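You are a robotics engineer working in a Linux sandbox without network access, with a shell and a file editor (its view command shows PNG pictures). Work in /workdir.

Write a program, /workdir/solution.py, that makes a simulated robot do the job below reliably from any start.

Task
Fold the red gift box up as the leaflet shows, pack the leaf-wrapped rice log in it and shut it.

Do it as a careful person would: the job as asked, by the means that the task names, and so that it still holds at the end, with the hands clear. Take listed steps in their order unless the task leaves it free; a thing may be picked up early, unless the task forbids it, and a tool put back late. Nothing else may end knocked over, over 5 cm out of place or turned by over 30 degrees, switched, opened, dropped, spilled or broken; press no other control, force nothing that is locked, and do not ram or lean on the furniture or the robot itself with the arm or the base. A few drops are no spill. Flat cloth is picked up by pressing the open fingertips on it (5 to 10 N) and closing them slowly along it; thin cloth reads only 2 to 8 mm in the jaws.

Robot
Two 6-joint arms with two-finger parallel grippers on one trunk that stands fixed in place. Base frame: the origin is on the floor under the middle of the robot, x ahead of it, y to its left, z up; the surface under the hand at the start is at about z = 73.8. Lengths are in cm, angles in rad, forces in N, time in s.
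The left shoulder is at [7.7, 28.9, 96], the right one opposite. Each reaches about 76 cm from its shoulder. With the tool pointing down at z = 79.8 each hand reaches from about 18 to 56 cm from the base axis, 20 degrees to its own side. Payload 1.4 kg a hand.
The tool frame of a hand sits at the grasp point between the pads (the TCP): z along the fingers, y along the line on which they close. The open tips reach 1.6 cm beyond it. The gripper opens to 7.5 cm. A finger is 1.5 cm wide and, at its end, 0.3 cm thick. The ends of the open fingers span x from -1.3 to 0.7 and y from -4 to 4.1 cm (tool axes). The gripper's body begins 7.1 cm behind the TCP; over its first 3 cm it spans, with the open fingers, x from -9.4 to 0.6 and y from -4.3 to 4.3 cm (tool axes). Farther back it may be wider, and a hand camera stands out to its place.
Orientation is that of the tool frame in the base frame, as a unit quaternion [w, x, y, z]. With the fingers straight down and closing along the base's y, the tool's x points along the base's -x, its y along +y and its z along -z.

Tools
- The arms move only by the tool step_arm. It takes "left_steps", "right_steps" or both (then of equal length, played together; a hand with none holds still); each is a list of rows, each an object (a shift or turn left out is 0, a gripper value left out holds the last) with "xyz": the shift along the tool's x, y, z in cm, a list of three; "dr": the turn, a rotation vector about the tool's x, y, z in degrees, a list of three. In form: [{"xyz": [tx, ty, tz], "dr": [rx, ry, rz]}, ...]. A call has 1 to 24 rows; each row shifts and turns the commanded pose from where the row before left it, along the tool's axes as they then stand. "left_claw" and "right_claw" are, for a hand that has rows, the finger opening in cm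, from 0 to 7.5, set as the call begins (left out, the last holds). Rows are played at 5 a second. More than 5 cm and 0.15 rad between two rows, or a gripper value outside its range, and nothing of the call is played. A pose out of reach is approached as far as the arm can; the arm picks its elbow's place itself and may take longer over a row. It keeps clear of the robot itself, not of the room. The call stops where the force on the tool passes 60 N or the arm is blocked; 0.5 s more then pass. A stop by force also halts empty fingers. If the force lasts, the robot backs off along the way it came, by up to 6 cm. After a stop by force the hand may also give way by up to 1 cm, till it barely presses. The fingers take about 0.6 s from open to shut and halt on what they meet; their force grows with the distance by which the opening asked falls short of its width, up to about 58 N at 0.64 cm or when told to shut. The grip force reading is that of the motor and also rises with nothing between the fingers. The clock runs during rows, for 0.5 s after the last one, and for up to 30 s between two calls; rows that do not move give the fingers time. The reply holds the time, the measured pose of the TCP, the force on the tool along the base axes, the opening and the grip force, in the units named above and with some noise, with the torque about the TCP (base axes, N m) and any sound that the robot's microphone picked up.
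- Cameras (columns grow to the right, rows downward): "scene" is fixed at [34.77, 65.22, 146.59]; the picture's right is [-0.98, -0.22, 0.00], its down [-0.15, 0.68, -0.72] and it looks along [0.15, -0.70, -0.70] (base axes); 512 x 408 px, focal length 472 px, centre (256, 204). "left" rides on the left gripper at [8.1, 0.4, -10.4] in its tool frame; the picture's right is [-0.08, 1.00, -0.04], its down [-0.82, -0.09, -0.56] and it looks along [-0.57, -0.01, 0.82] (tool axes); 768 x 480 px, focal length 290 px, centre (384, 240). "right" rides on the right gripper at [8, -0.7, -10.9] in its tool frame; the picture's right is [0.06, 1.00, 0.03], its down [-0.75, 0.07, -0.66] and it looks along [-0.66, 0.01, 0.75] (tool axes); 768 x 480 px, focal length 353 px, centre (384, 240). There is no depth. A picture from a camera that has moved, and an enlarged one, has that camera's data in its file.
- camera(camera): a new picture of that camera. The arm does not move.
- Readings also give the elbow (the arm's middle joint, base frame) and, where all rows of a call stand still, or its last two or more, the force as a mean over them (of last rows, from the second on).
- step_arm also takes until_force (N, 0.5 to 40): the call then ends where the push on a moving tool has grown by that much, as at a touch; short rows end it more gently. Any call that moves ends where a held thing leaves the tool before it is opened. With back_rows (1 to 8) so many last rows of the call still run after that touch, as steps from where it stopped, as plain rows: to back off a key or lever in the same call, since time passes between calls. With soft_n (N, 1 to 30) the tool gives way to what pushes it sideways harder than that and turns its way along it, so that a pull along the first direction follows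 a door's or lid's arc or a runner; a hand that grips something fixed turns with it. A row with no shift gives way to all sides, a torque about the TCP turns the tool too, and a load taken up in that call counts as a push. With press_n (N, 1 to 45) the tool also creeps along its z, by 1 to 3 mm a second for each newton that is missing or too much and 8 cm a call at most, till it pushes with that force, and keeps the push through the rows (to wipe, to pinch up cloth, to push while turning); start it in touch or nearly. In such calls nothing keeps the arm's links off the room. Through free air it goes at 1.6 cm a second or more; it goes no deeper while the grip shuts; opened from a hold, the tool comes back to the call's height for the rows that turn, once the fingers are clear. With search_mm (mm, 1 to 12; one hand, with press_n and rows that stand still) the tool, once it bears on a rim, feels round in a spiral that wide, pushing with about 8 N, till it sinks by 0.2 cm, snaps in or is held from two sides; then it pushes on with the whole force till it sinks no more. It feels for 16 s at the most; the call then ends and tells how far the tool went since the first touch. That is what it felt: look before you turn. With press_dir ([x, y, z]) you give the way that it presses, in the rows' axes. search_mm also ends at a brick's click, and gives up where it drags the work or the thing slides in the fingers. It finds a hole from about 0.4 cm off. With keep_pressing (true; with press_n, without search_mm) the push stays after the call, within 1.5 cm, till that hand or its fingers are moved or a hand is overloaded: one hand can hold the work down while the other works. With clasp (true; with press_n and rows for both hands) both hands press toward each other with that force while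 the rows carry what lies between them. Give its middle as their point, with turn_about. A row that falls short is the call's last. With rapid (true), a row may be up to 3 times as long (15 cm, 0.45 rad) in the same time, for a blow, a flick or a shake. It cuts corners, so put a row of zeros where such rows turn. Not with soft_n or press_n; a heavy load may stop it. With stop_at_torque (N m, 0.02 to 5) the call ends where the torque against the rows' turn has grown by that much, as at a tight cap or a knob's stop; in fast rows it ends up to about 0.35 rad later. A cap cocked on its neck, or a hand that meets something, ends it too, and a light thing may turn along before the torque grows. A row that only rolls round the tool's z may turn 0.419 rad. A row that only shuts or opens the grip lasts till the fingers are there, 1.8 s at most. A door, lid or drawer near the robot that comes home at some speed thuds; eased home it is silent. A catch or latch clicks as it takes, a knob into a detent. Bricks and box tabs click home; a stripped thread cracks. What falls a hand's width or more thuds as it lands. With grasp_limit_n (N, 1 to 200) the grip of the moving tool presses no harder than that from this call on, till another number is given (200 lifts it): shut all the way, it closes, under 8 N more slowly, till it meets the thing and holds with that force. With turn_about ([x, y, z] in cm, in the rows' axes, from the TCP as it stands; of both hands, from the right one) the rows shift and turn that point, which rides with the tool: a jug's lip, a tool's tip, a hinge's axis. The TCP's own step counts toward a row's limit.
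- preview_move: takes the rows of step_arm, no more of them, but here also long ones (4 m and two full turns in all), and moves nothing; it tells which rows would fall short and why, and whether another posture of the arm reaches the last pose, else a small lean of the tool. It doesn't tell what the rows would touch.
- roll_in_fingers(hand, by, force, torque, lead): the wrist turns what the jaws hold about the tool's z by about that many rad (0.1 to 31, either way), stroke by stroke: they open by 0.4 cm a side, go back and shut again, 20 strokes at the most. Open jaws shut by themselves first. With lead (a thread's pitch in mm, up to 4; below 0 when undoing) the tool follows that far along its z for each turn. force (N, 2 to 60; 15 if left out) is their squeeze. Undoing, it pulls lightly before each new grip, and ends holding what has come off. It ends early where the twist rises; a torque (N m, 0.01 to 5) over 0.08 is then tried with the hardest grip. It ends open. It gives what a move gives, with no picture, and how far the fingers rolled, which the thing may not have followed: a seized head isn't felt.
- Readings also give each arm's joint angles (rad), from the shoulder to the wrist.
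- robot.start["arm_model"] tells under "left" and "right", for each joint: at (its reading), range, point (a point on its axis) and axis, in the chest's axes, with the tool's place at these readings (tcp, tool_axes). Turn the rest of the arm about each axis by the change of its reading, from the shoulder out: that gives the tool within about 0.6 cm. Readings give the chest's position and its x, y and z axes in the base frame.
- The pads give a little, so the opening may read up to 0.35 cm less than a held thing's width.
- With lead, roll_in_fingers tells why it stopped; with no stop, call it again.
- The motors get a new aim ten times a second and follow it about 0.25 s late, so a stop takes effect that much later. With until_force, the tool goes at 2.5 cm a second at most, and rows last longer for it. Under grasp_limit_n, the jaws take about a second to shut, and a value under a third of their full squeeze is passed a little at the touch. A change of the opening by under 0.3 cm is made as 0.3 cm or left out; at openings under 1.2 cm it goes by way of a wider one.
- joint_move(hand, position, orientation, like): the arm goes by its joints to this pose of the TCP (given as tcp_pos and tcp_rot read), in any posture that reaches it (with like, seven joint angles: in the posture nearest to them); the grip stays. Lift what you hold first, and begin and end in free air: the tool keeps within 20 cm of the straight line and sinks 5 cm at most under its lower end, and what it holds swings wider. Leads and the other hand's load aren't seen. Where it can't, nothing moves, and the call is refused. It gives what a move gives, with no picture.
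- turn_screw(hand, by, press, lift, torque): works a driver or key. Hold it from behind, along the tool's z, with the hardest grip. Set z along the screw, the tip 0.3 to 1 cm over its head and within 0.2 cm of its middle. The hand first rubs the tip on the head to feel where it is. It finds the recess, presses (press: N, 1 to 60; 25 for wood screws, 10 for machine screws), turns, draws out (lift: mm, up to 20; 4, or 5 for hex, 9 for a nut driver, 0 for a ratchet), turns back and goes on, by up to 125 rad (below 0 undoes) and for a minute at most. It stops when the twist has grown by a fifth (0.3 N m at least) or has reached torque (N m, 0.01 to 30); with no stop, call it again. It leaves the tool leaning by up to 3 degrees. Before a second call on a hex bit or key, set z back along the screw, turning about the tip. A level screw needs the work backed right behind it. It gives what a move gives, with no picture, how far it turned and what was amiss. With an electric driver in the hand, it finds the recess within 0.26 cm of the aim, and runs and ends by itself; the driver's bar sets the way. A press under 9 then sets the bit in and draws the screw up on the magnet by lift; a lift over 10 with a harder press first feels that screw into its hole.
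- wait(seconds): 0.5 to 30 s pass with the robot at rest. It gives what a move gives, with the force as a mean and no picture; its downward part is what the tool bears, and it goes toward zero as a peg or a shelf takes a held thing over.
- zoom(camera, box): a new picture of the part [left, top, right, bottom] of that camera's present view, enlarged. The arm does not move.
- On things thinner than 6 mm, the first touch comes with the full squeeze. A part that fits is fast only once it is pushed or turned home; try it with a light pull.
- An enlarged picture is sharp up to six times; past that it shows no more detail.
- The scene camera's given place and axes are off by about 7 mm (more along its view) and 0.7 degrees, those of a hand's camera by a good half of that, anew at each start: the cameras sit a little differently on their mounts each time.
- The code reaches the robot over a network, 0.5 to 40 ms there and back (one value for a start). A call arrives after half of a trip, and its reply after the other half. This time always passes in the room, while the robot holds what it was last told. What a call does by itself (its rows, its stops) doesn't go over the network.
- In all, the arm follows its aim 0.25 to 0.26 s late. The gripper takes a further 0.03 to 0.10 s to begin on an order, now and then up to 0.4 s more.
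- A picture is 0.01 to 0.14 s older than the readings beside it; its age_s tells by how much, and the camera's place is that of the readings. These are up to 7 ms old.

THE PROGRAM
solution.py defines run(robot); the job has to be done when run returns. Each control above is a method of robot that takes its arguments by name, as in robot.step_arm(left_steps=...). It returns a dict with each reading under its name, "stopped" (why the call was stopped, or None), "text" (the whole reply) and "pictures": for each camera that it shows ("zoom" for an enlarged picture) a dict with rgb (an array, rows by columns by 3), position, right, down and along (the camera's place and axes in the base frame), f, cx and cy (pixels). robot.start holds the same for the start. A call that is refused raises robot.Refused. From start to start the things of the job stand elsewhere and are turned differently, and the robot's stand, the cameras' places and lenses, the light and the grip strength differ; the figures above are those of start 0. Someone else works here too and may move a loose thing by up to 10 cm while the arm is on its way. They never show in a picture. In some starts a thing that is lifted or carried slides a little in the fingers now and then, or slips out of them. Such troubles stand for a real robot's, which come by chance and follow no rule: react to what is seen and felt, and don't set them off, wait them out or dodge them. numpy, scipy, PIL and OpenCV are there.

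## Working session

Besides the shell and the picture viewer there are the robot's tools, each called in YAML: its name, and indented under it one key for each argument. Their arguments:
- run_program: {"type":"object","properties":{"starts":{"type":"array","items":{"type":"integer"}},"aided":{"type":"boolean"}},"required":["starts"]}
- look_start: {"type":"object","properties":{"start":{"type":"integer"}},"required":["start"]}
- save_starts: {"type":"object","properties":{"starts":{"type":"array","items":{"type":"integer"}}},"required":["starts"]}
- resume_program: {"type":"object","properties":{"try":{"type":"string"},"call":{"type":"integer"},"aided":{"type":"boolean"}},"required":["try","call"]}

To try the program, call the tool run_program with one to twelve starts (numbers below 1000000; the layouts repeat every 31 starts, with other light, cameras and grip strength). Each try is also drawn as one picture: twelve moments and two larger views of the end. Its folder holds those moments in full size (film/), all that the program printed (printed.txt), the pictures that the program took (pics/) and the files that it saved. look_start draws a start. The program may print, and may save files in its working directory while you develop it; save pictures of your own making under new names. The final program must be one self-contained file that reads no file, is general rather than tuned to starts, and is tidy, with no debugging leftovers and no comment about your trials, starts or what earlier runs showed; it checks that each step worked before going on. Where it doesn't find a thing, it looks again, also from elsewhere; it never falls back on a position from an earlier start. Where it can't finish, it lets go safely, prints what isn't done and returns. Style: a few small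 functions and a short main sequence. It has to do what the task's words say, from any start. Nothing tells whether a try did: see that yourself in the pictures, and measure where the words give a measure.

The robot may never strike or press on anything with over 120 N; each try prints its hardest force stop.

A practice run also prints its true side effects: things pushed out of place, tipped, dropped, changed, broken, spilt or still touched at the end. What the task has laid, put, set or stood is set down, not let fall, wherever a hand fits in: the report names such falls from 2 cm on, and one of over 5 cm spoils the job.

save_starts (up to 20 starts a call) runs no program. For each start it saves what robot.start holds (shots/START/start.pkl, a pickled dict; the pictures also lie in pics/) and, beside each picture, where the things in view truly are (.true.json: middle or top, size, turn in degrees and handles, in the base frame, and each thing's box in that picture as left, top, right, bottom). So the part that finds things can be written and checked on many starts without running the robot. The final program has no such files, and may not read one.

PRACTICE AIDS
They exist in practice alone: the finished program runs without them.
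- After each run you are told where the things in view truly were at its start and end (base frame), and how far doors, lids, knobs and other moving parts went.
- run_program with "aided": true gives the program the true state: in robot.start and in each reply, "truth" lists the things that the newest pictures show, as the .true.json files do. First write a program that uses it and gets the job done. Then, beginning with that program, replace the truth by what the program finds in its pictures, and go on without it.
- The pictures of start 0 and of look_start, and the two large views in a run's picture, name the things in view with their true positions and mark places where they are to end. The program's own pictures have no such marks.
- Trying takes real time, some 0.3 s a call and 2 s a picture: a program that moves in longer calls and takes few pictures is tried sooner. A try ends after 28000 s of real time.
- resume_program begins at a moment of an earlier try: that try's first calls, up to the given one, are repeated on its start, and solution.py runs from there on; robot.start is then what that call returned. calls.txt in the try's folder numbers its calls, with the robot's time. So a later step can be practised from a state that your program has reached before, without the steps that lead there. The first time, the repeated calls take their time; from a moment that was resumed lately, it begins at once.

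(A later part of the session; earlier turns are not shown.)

```bash
cd /workdir && wc -l dev/*.py
```

```text
   294 dev/a_core.py
  1782 dev/all.py
   220 dev/b_flat.py
   218 dev/c_box.py
    70 dev/d_things.py
   119 dev/dbg.py
   254 dev/e_moves.py
   270 dev/f_fold.py
    94 dev/g_lid.py
   243 dev/h_steps.py
  3564 total
```

```bash
cd /workdir && cat dev/e_moves.py
```

```text
# ------------------------------------------------------------ moving things

BALANCE, DRAG_RADIUS = 5.4, 13.5
JAW_STEP = 0.32


def posture(arm, p, R, margin=0.06, gives=(0,)):
    """Motor angles for a fingertip pose, tried from several rolls of the wrist, or None."""
    for give, roll in itertools.product(gives, (0, 1.4, -1.4)):
        q = arm.reach(p, R, vec(0.5 * arm.side, 0.6, 1.7, 0.6, 1.57, roll), margin, give)
        if q is not None:
            return q
    return None


def clearance(rig, arm, postures):
    """For each posture, the least gap to the other arm, the things, the table and the robot's stand."""
    other = rig.arms[arm is rig.left]
    fixed = np.concatenate([other.bulk(other.q)] + list(rig.things.values()))
    gaps = []
    for balls in map(arm.bulk, postures):
        x, y, z, r = balls.T
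        room = np.min([z, np.maximum(x - 17, z - 12), np.maximum(y + 29, z - 7)], axis=0)
        gaps.append((np.minimum(room, (cdist(balls[:, :3], fixed[:, :3]) - fixed[:, 3]).min(1)) - r).min())
    return np.array(gaps)


def home(arm):
    return vec(28, 25 * arm.side, 26), attitude(124 * arm.side, 36, -56 * arm.side)


def travel(rig, arm, goal, claw=None, rest=0):
    """Swing an arm to a posture by the shortest of a few ways that keeps clear of everything."""
    stops = [np.clip(q - [turn, lift, 0, -lift, 0, 0], *(arm.limits + [0.05, -0.05]).T)
             for q in (arm.aim, goal) for turn, lift in ((0, 0.25), (0, 0.55), (-0.35 * arm.side, 0.2))]
    stops.insert(3, posture(arm, *home(arm)))
    ways = [np.array([arm.aim, *via, goal]) for count in range(4) for via in itertools.combinations(stops, count)]
    enough, best = min(1.5, *clearance(rig, arm, ways[0])) - 0.3, (-np.inf, None)
    for way in sorted(ways, key=lambda way: np.linalg.norm(np.diff(way, axis=0), axis=1).sum()):
        gap = clearance(rig, arm, np.linspace(way[:-1], way[1:], 12).reshape(-1, 6)).min()
        best = max(best, (gap, way), key=lambda found: found[0])
        if gap > enough:
            break
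    track = [q for start, end in zip(best[1], best[1][1:]) for q in arm.swing(start, end)]
    if not rig.play({arm: track + [goal] * rest}, {arm: claw}):
        raise Trouble(f"the {arm.name} arm was stopped on its way")


def fly(rig, arm, pose, claw=None, rest=0):
    goal = posture(arm, *pose, 0.0, (0, 0.2))
    if goal is None:
        raise Trouble(f"the {arm.name} hand cannot reach {np.round(pose[0], 1)}")
    travel(rig, arm, goal, claw, rest)


def stand_by(rig, *arms):
    """Hands up and aside, their cameras on the work."""
    for arm in arms or rig.arms:
        if arm is not rig.holder and abs(arm.q - posture(arm, *home(arm))).max() > 0.08:
            fly(rig, arm, home(arm), 7.5, rest=1)
            if abs(arm.q-arm.aim).max()>0.02: print('   DESYNC?',arm.name,arm.q-arm.aim)
            rig.anchor(arm, arm.aim)


def lowest(p, R, opening):
    """Height of the hand's lowest corner."""
    corners = [(x, side * y, -back) for side in (1, -1) for x, y, back in (
        (0.6, opening / 2 + 0.2, 0), (-0.5, opening / 2 + 0.2, 0), (-10, 5, 7), (10.5, 2.5, 9.5), (-8, 3, 20))]
    return (p + np.array(corners) @ R.T)[:, 2].min()


def log_grip(log, pitch, tilt, flip, shift):
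    axis = np.degrees(log[2])
    R = rot(heading(axis) * np.radians(tilt)) @ attitude(axis + flip, pitch, axis)
    p = laid(log, (shift, 0, LOG_RADIUS)) + 1.3 * R[:, 2]
    return p - R[:, 2] * max(0.5 - lowest(p, R, 6.0), 0) / -R[2, 2], R


def plan_carry(arm, log, goals, tilts, shift=0.0):
    """The most upright grip that reaches both the log and one of the goals."""
    ways = itertools.product((0, 10, 20, 30, 40, 45), (1, -1), range(-30, 31, 10), (0, 180))
    for pitch, sign, tilt, flip in sorted(ways, key=lambda way: way[0] + 1.6 * abs(way[2])):
        grips = []
        for options in ([(log, tilt)], [(goal + [0, 0, turn], end) for goal in goals for turn in (0, np.pi)
                                        for end in tilts if abs(end - tilt) <= 20]):
            for place, roll in options:
                p, R = log_grip(place, sign * pitch, roll, flip, -sign * shift)
                if p[2] < 2.3 and all(posture(arm, p + lift * UP, R) is not None for lift in (0, 8)):
                    grips.append((p, R))
                    break
            else:
                break
        if len(grips) == 2:
            return grips
    return None


def spot_log(rig):
    """The log's place, from wherever it shows best."""
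    for attempt in range(2):
        views = [rig.overview()] + [rig.look(arm) for arm in rig.arms if attempt]
        place, shown = max(filter(None, map(find_log, views)), key=lambda found: found[1], default=(None, 0))
        if shown > (0.4 if attempt else 0.8):
            return place
        stand_by(rig)
    raise Trouble("the log is not in sight")


def close_softly(rig, arm):
    """Feel the log's width, then set the jaws just under it, too wide to dent it. Returns whether they hold it."""
    opening = 4.3
    for _ in range(6):
        rig.grip(arm, opening, int(4 * (arm.opening - opening)), grasp_limit_n=2); print('%.2f:%.2f/%.1f'%(opening,arm.opening,arm.squeeze),end=' ')
        if arm.squeeze > 5.8:
            return True
        opening = max(arm.opening - (8.5 - arm.squeeze) / 27, 3.8)
        rig.grip(arm, opening + 2 * JAW_STEP, grasp_limit_n=200)
    return False


def pick_log(rig, plans):
    """Take hold of the log softly, by the first of its plans that works. Returns the arm and its pose at the goal."""
    log = spot_log(rig)
    for _ in range(6):
        arm, grips = next((plan for plan in plans(log) if plan[1]), (None, None))
        if not grips:
            raise Trouble("the log is out of reach")
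        p, R = grips[0]
        stand_by(rig, rig.arms[arm is rig.left])
        fly(rig, arm, (p + 8 * UP, R), 7.5, rest=2)
        seen = find_log(rig.look(arm), log, 18)
        before, log = log, seen[0] if seen and seen[1] > 0.7 else spot_log(rig)
        if np.linalg.norm(log[:2] - before[:2]) < 1.0 and abs(np.sin(log[2] - before[2])) < 0.12:
            p = p + np.r_[log[:2] - before[:2], 0]
            fly(rig, arm, (p + 8 * UP, R))
            rig.move(arm, [(p, R)], 1.5, rest=1)
            if close_softly(rig, arm):
                return arm, grips[1]
            let_go(rig, arm, 7.5)
            log = spot_log(rig)
    raise Trouble("the log could not be gripped")


def let_go(rig, arm, opening):
    rig.grip(arm, opening, grasp_limit_n=200)
    rig.move(arm, [(arm.tip(arm.aim)[0] + 8 * UP, None)], 1.5)
    stand_by(rig, arm)


def put_log_aside(rig):
    """Move the log to its waiting place; from far off, draw it nearer first."""
    def plans(log):
        goals, tilts = [rig.log_spot + [0, 0, turn] for turn in (0, 0.25, -0.25)], (0, 10, -10, 20, -20)
        yield rig.right, plan_carry(rig.right, log, goals, tilts)
        for shift in (2, 4):
            yield rig.right, plan_carry(rig.right, log, [log - [8, 4, 0]], tilts, shift)
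            yield rig.left, plan_carry(rig.left, log, [vec(50, -3, log[2])], tilts, shift)

    for _ in range(5):
        if np.linalg.norm(spot_log(rig)[:2] - rig.log_spot[:2]) < 2.5:
            return
        arm, (p, R) = pick_log(rig, plans)
        rig.move(arm, [(arm.tip(arm.aim)[0] + 1.8 * UP, None), (p + 1.8 * UP, R), (p, R)], 1.2, rest=1)
        let_go(rig, arm, 6.5)
    raise Trouble("the log could not be put aside")


def shove_points():
    """Points on straight and open stretches of the blank's edge, and the way in at each (complex, from its balance)."""
    polygon = np.float32(mirrored(OUTLINE))

    def depth(z):
        return cv2.pointPolygonTest(polygon, (z.real, z.imag), True)

    points, outward = (samples[::3] @ [1, 1j, 0] for samples in outline_samples())
    good = [depth(p + 1.6 * n) < -1.5 and min(depth(p + 1.1j * n), depth(p - 1.1j * n)) > -0.1 for p, n in zip(points, outward)]
    return points[good, None] - BALANCE, -outward[good, None]


def plan_shove(rig, place, goal):
    """The arm and its fingertips' way for the first of the few pushes that bring the blank nearest to a goal."""
    contact, inward = shove_points()
    spin = (contact.conj() * inward).imag / DRAG_RADIUS ** 2 + 1e-9
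    turns = np.exp(1j * spin * np.r_[0, 1.5:4:0.5, 4:20] / (1 + (spin * DRAG_RADIUS) ** 2))
    shifts = inward * (turns - 1) / (1j * spin)
    shoulders, log = np.array([complex(*arm.points[0, :2]) for arm in rig.arms]), rig.things["log"] @ [1, 1j, 0, 0]
    (middle, facing), (aim, aim_facing) = ((complex(*laid(p, (BALANCE, 0, 0))[:2]), np.exp(1j * p[2])) for p in (place, goal))

    def pushes(middle, facing):
        """For each point of contact and length of push: the place reached, the fingertips, the arm, the miss, the cost."""
        middle, facing = middle + facing * shifts, facing * turns
        finger, rim = middle + facing * contact, middle[..., None] + facing[..., None] * contact.ravel()
        nearer = abs(finger[..., :1] - shoulders).argmin(-1)[..., None]
        out = finger - shoulders[nearer]
        away = np.maximum((facing * inward / out * abs(out)).real, 0)
        safe = (abs(out) + 14 * away ** 1.5 < 56.5) & (finger.real > 28) & (abs(finger.real - np.polyval(rig.edge, finger.imag)) > 3.5)
        safe = np.logical_and.accumulate(safe & (abs(finger - log[1]) > 12), -1) & (shifts != 0)
        room = np.min([*(abs(rim - end) - 4 for end in log), rim.imag + 26, rig.centre[0] + 24 - rim.real], (0, -1))
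        room = np.minimum(room, middle.real - np.polyval(rig.edge, middle.imag) - 6.5)
        cramped = np.maximum.accumulate(np.maximum(np.minimum(room[..., :1], 0) - room, 0), -1)
        miss = np.hypot(abs(middle - aim), 16 * np.angle(facing / aim_facing))
        return middle, facing, finger, nearer, miss, np.where(safe, 0.5 + 0.15 * miss + 4 * cramped, np.inf)

    middles, facings, fingers, nearer, miss, cost = pushes(middle, facing)
    at, to, first, best = middles, facings, np.arange(cost.size).reshape(cost.shape), (np.inf, 0)
    for _ in range(5):
        order = np.argsort(cost + miss, axis=None)
        best = min(best, ((cost + miss).flat[order[0]], first.flat[order[0]]))
        cells = np.round(at.flat[order] / 2.5) + 1000 * np.round(np.angle(to.flat[order]) / 0.15)
        at, to, first, so_far = (a.flat[order[np.sort(np.unique(cells, return_index=True)[1])[:120]]][:, None, None]
                                 for a in (at, to, first, cost))
        at, to, _, _, miss, cost = pushes(at, to)
        cost, first = cost + so_far, np.broadcast_to(first, cost.shape)
    if np.isinf(best[0]):
        raise Trouble("the flat box is out of reach")
    i, j = np.unravel_index(best[1], middles.shape)
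    rig.pred=middles[i,j]-BALANCE*facings[i,j],np.degrees(np.angle(facings[i,j])),contact[i,0]+BALANCE,inward[i,0]
    way = np.r_[fingers[i, 0] - 1.3 * facing * inward[i], fingers[i, :j + 1]] - 0.35 * inward[i] * np.r_[facing, facings[i, :j + 1]]
    return rig.arms[nearer[i, 0]], np.c_[way.real, way.imag, np.zeros(len(way))]


def shove(rig, arm, way):
    """Draw the shut fingertips over the table along a way, trailing so that they don't dig in."""
    def axes(out, along):
        lean = np.clip(3 * (np.linalg.norm(out) - 46), 0, 30) * unit(out) - np.clip(10 + 15 * unit(out) @ along, 0, 22) * along
        return attitude(bearing(out) + turned, np.linalg.norm(lean), bearing(lean))

    out, along = (way - arm.points[0]) * [1, 1, 0], unit(np.gradient(way, axis=0))
    turned = 92 * np.sign(np.cross(out[0], along[0])[2])
    turns = list(map(axes, out, along))
    stand_by(rig, rig.arms[arm is rig.left])
    fly(rig, arm, (way[0] + 4 * UP, turns[0]), claw=0)
    rig.move(arm, [(way[0], turns[0])] + [arm.pressing(p, R, 4 * d - 5 * UP) for p, R, d in zip(way, turns, along * (way != way[0]))], 1.2)
    lag = np.clip((way[-1] - arm.tip()[0]) @ along[-1], 0, 3)
    rig.move(arm, [arm.pressing(way[-1], turns[-1], (4 + 1.3 * lag) * along[-1] - 5 * UP)], 1.0)
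    print('   lag %.1f %.1f'%(lag,(way[-1]-arm.tip()[0])@along[-1]),arm.force.round(),end=' ')
    rig.move(arm, [(arm.tip()[0] - 0.5 * along[-1] + lift * UP, None) for lift in (0, 4)], 1.5)


def apart(place, other):
    """How far two places differ, a turn counting as its way at 20 cm."""
    return np.linalg.norm(np.r_[place[:2] - other[:2], 40 * np.sin((place[2] - other[2]) / 2)])


def bring_blank(rig, box, goal):
    for stroke in range(24):
        if apart(box.place, goal) < np.interp(stroke, [6, 16], [2.5, 6.5]):
            return box.place
        shove(rig, *plan_shove(rig, box.place, goal))
        stand_by(rig)
        views = [rig.look(rig.left), rig.look(rig.right), rig.overview()]
        box = fit_box(Box(search_blank(*views)[0]), views, [], (12, 6, 3)); say(rig,'shoved '+pl(box)+' pred %.0f,%.0f %.0f'%(rig.pred[0].real,rig.pred[0].imag,rig.pred[1]))
    raise Trouble("the flat box could not be slid into reach")
```

```bash
cd /workdir && cat dev/a_core.py
```

```text
import contextlib
import functools
import itertools
import re

import cv2
import numpy as np
from scipy.optimize import least_squares, minimize
from scipy.spatial.distance import cdist
from scipy.spatial.transform import Rotation

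TABLE_GUESS = 73.8
UP = np.array([0.0, 0.0, 1.0])
TIP = np.array([0.0, 0.0, 1.6])
JOINTS = [0, 1, 3, 4, 5, 6]
SAG = np.radians([0, 0.08, 0.06, 0.6, 0.7, 0.3])
STIFFNESS = np.array([80, 80, 80, 10, 10, 10])
FRICTION_LAG = np.array([6, 8, 10, 10, 6, 7]) / 1000


class Trouble(Exception):
    """A step did not work."""


# ---------------------------------------------------------------- geometry

def vec(*parts):
    return np.array(parts, float)


def unit(v):
    v = np.asarray(v, float)
    return v / (np.linalg.norm(v, axis=-1, keepdims=True) + 1e-12)


def rot(v):
    return cv2.Rodrigues(np.asarray(v, float))[0]


def rotvec(R):
    return Rotation.from_matrix(R).as_rotvec()


def heading(deg):
    return vec(np.cos(np.radians(deg)), np.sin(np.radians(deg)), 0)


def bearing(v):
    return np.degrees(np.arctan2(v[1], v[0]))


def attitude(camera, lean=0.0, toward=0.0, slant=0.0):
    """Tool axes: fingers down with the camera side at heading `camera`, the wrist swung to that side
    by `slant`, and then all swung by `lean` so that the fingers point toward heading `toward` (degrees)."""
    x = heading(camera)
    return (rot(np.cross(-UP, heading(toward)) * np.radians(lean)) @ rot(np.cross(UP, x) * np.radians(slant))
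            @ np.c_[x, np.cross(-UP, x), -UP])


class View:
    """A picture with the place and axes of its camera."""

    def __init__(self, picture):
        self.rgb = picture["rgb"]
        self.smooth = cv2.GaussianBlur(self.rgb.astype(np.float32), (0, 0), 0.7)
        self.f = picture["f"]
        self.centre = vec(picture["cx"], picture["cy"]) - 0.5
        self.p = np.array(picture["position"], float)
        self.R = Rotation.from_matrix(np.c_[picture["right"], picture["down"], picture["along"]]).as_matrix()

    def project(self, points, pose=None):
        p, R = pose or (self.p, self.R)
        d = (points - p) @ R
        return self.centre + self.f * d[..., :2] / np.maximum(d[..., 2:], 0.5)

    def ray(self, pixel):
        d = (np.asarray(pixel, float) - self.centre) / self.f
        return np.concatenate([d, np.ones(d.shape[:-1] + (1,))], -1) @ self.R.T

    def colours(self, pixels):
        """The colours at a grid of pixels; not a number outside the picture."""
        if not len(pixels):
            return np.zeros(pixels.shape[:2] + (3,))
        return cv2.remap(self.smooth, np.float32(pixels), None, cv2.INTER_LINEAR, borderValue=(np.nan,) * 3)


# -------------------------------------------------------------------- arms

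class Arm:
    """One arm. `chain` is what the motors read; `tip` is where the fingertips
    truly are, in a frame that has the table top at z = 0."""

    def __init__(self, start, name):
        model, chest = start["arm_model"][name], np.array(start["chest position"])
        self.name, self.side = name, 1 if name == "left" else -1
        self.zero = np.array(model["at"])[JOINTS]
        self.limits = np.array(model["range"])[JOINTS]
        self.points = np.array(model["point"])[JOINTS] + chest
        self.axes = unit(np.array(model["axis"])[JOINTS])
        self.tool = np.array(model["tcp"]) + chest, Rotation.from_matrix(np.array(model["tool_axes"]).T).as_matrix()
        eye = View(start["pictures"][name])
        self.mount = self.tool[1].T @ (eye.p - self.tool[0]), self.tool[1].T @ eye.R
        self.errors = np.zeros(15)
        self.sightings = []
        self.q = self.aim = self.zero

    def chain(self, q):
        R, t, points, axes = np.eye(3), np.zeros(3), [], []
        for axis, point, turn in zip(self.axes, self.points, q - self.zero):
            points.append(R @ point + t)
            axes.append(R @ axis)
            R = R @ rot(axis * turn)
            t = points[-1] - R @ point
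        return R @ self.tool[0] + t, R @ self.tool[1], np.array(points), np.array(axes)

    def inverse(self, p, R, q, limits=None, point=0 * TIP, turn_weight=20):
        """The joint angles that come nearest to a pose of a point of the tool, and by how much they miss it (cm, rad)."""
        weight, (low, high) = np.repeat([1, turn_weight], 3), (self.limits if limits is None else limits).T
        for _ in range(40):
            at, axes_now, points, axes = self.chain(q)
            at = at + axes_now @ point
            miss = np.r_[p - at, cv2.Rodrigues(R @ axes_now.T)[0].ravel()]
            J = np.c_[np.cross(axes, at - points), axes].T * weight[:, None]
            stuck = step = np.zeros(6)
            for _ in range(2):
                free = np.linalg.solve(J.T @ J + np.diag(1 + stuck), J.T @ (miss * weight) + stuck * step)
                free /= max(1, abs(free).max() / 0.4)
                step = np.clip(free, low - q, high - q)
                stuck = 1e6 * (step != free)
            q = q + step
            if abs(step).max() < 1e-4:
                break
        return q, np.linalg.norm(miss.reshape(2, 3), axis=1)

    def sag(self, q):
        p, R, points, axes = self.chain(q)
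        places = np.array([points[0], points[1:3].mean(0), points[2:4].mean(0), 0.2 * points[3] + 0.8 * points[4],
                           points[5] - 3.5 * R[:, 2], p + R @ [-4, 0, -9]])
        weights = vec(0, 14.4, 9.6, 4.6, 3.9, 6.9)
        levers = np.array([weights[j:] @ (places[j:] - points[j]) for j in range(6)]) / 100
        return SAG * (axes * np.cross(levers, -UP)).sum(1)

    def tip(self, q=None, errors=None, sag=None):
        q = self.q if q is None else q
        errors = self.errors if errors is None else errors
        p, R = self.chain(q + errors[:6] + (self.sag(q) if sag is None else sag))[:2]
        return p + errors[6:9] - TABLE_GUESS * UP + R @ TIP, R

    def eye_in_tool(self, errors):
        return self.mount[0] + errors[9:12] - TIP, rot(errors[12:]) @ self.mount[1]

    def eye(self, q, errors=None, sag=None):
        errors = self.errors if errors is None else errors
        (p, R), (at, axes) = self.tip(q, errors, sag), self.eye_in_tool(errors)
        return p + R @ at, R @ axes

    def reach(self, p, R, seed, margin=0.0, give=0.2):
        """Motor angles that put the fingertips at a point, turned by at most `give` from the given axes, or None."""
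        limits, offsets = self.limits + [margin, -margin], self.errors[:6] + self.sag(seed)
        limits[2, 0], q = 0.7, seed + offsets
        for turn_weight in (20, 2) if give else (20,):
            q, miss = self.inverse(p + TABLE_GUESS * UP - self.errors[6:9], R, q, limits + offsets[:, None], TIP, turn_weight)
            if miss[0] < 0.05 + give / turn_weight and miss[1] < 0.003 + give:
                return np.clip(q - self.errors[:6] - self.sag(q - self.errors[:6]), *self.limits.T)
        return None

    def swing(self, start, end):
        """Motor angles along the straight way of the joints."""
        count = 1
        while True:
            track = np.linspace(start, end, count + 1)
            poses = [self.chain(step)[:2] for step in track]
            size = max(max(np.linalg.norm(a[0] - b[0]) / 4.0, np.linalg.norm(rotvec(a[1].T @ b[1])) / 0.14)
                       for a, b in zip(poses, poses[1:]))
            if size <= 1:
                return list(track[1:])
            count = int(count * size) + 1

    def bulk(self, q):
        """Balls (centre and radius) that enclose the hand and the forearm."""
        p, R, points, _ = self.chain(q + self.errors[:6])
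        half = self.opening / 2
        hand = np.array([(x, side * (half + y), z, r) for side in (1, -1) for x, y, z, r in (
            (0, 0, 0.8, 0.9), (-1, 0, -1.4, 1.7), (-2.3, 0.3, -4.2, 2.6))]
            + [(-4.4, 0, -9, 5.6), (-4.4, 0, -15, 5), (8.5, 0, -11, 3.3), (3, 0, -13, 2.5)])
        balls = np.r_[np.c_[p + hand[:, :3] @ R.T, hand[:, 3]], np.c_[np.r_[np.linspace(*points[2:4], 5), points[4:5]], [5] * 6]]
        return balls + np.r_[self.errors[6:9] - TABLE_GUESS * UP, 0]

    def pressing(self, p, R, force, point=None):
        """The pose to aim at so that the soft arm, held back at (p, R), pushes with a force at a point."""
        q = self.reach(p, R, self.aim)
        if q is None:
            return p, R
        tcp, axes_now, points, axes = self.chain(q)
        levers = tcp + axes_now @ TIP + (0 if point is None else point - p) - points
        return self.tip(q + (axes * np.cross(levers / 100, force)).sum(1) / STIFFNESS)


class Rig:
    """Both arms, the cameras, and what is known of the work."""
    holder = box = goal = edge = centre = log_spot = None

    def __init__(self, robot):
        self.robot = robot
        self.arms = self.left, self.right = [Arm(robot.start, name) for name in ("left", "right")]
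        self.scene = View(robot.start["pictures"]["scene"])
        self.scene.p = self.scene.p - TABLE_GUESS * UP
        self.things = {}
        self.note(robot.start)

    def note(self, reply):
        self.reply = reply
        for arm in self.arms:
            w, x, y, z = reply[arm.name + "_tcp_rot"]
            arm.q = arm.inverse(np.array(reply[arm.name + "_tcp_pos"]), Rotation.from_quat([x, y, z, w]).as_matrix(),
                                np.array(reply[arm.name + "_joint angles"])[JOINTS])[0]
            arm.force = np.array(reply[arm.name + "_contact_force"])
            arm.opening, arm.squeeze = reply[arm.name + "_grip_width"], reply[arm.name + "_grip_force"]

    def play(self, tracks, claws=None, **options):
        """Run each arm through its list of motor angles, one row each."""
        count = max(len(track) for track in tracks.values())
        for first in range(0, count, 24):
            call = dict(options)
            for arm, track in tracks.items():
                rows = call[arm.name + "_steps"] = []
                for i in range(first, min(first + 24, count)):
                    p, R = arm.chain(arm.aim)[:2]
                    arm.aim = track[min(i, len(track) - 1)]
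                    to, axes = arm.chain(arm.aim)[:2]
                    rows.append({"xyz": (R.T @ (to - p)).tolist(), "dr": np.degrees(rotvec(R.T @ axes)).tolist()})
                if (claws or {}).get(arm) is not None:
                    call[arm.name + "_claw"] = float(claws[arm])
            self.note(self.robot.step_arm(**call))
            why = self.reply["stopped"] or ""
            if why or "out of reach" in self.reply["text"]:
                for arm in self.arms:
                    self.anchor(arm, arm.q if arm in tracks else arm.aim)
                slip = re.search(r"row (\d+).*left the tool", why)
                rest = slip and {arm: track[first + int(slip[1]) - 1:] or track[-1:] for arm, track in tracks.items()}
                return slip and self.play({arm: arm.swing(arm.aim, t[0]) + t[1:] for arm, t in rest.items()}, claws, **options)
        return True

    def anchor(self, arm, q):
        """Rows are relative and may be cut short: give the arm a known aim again."""
        arm.aim = np.clip(q, *(arm.limits + [0.01, -0.01]).T)
        p, R = arm.chain(arm.aim)[:2]
        try:
            self.note(self.robot.joint_move(hand=arm.name, position=p.tolist(), like=np.insert(arm.aim, 2, 0).tolist(),
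                                            orientation=np.roll(Rotation.from_matrix(R).as_quat(), 1).tolist()))
        except self.robot.Refused as refusal:
            print(f"The {arm.name} arm's aim stays uncertain: {refusal}")

    def track(self, arm, poses, pace=2.5):
        """Motor angles along straight lines through fingertip poses, each joint leading by what friction holds it back."""
        q, track = arm.q, [arm.aim]
        p, R = arm.tip(arm.aim)
        for to, axes in poses:
            axes = R if axes is None else axes
            turn = rotvec(axes @ R.T)
            count = int(max(np.linalg.norm(to - p) / pace, np.linalg.norm(turn) / 0.13)) + 1
            for share in np.arange(1, count + 1) / count:
                before, q = q, arm.reach(p + (to - p) * share, rot(turn * share) @ R, q)
                if q is None:
                    raise Trouble(f"the {arm.name} hand cannot reach {np.round(to, 1)}")
                track += arm.swing(track[-1], np.clip(q + FRICTION_LAG * np.tanh((q - before) / 0.005), *arm.limits.T))
            p, R = to, axes
        return track[1:]

    def move(self, arm, poses, pace=2.5, claw=None, rest=0, **options):
        track = self.track(arm, poses, pace)
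        return self.play({arm: track + track[-1:] * rest}, {arm: claw}, **options)

    def grip(self, arm, claw, rows=1, **options):
        return self.play({arm: [arm.aim] * rows}, {arm: claw}, **options)

    def look(self, arm):
        view = View(self.robot.camera(camera=arm.name)["pictures"][arm.name])
        R = view.R @ arm.mount[1].T
        view.q = arm.inverse(view.p - R @ arm.mount[0], R, arm.q)[0]
        view.p, view.R = arm.eye(view.q)
        return view

    def overview(self, points=None):
        """The scene camera's picture, enlarged round the given points."""
        if points is None:
            view = View(self.robot.camera(camera="scene")["pictures"]["scene"])
        else:
            pixels, size = self.scene.project(points), self.scene.rgb.shape[1::-1]
            box = np.r_[np.clip(pixels.min(0) - 8, 0, np.subtract(size, 40)), np.clip(pixels.max(0) + 8, 40, size)]
            view = View(self.robot.zoom(camera="scene", box=[int(b) for b in box])["pictures"]["zoom"])
        view.p, view.R = self.scene.p, self.scene.R
        return view
```

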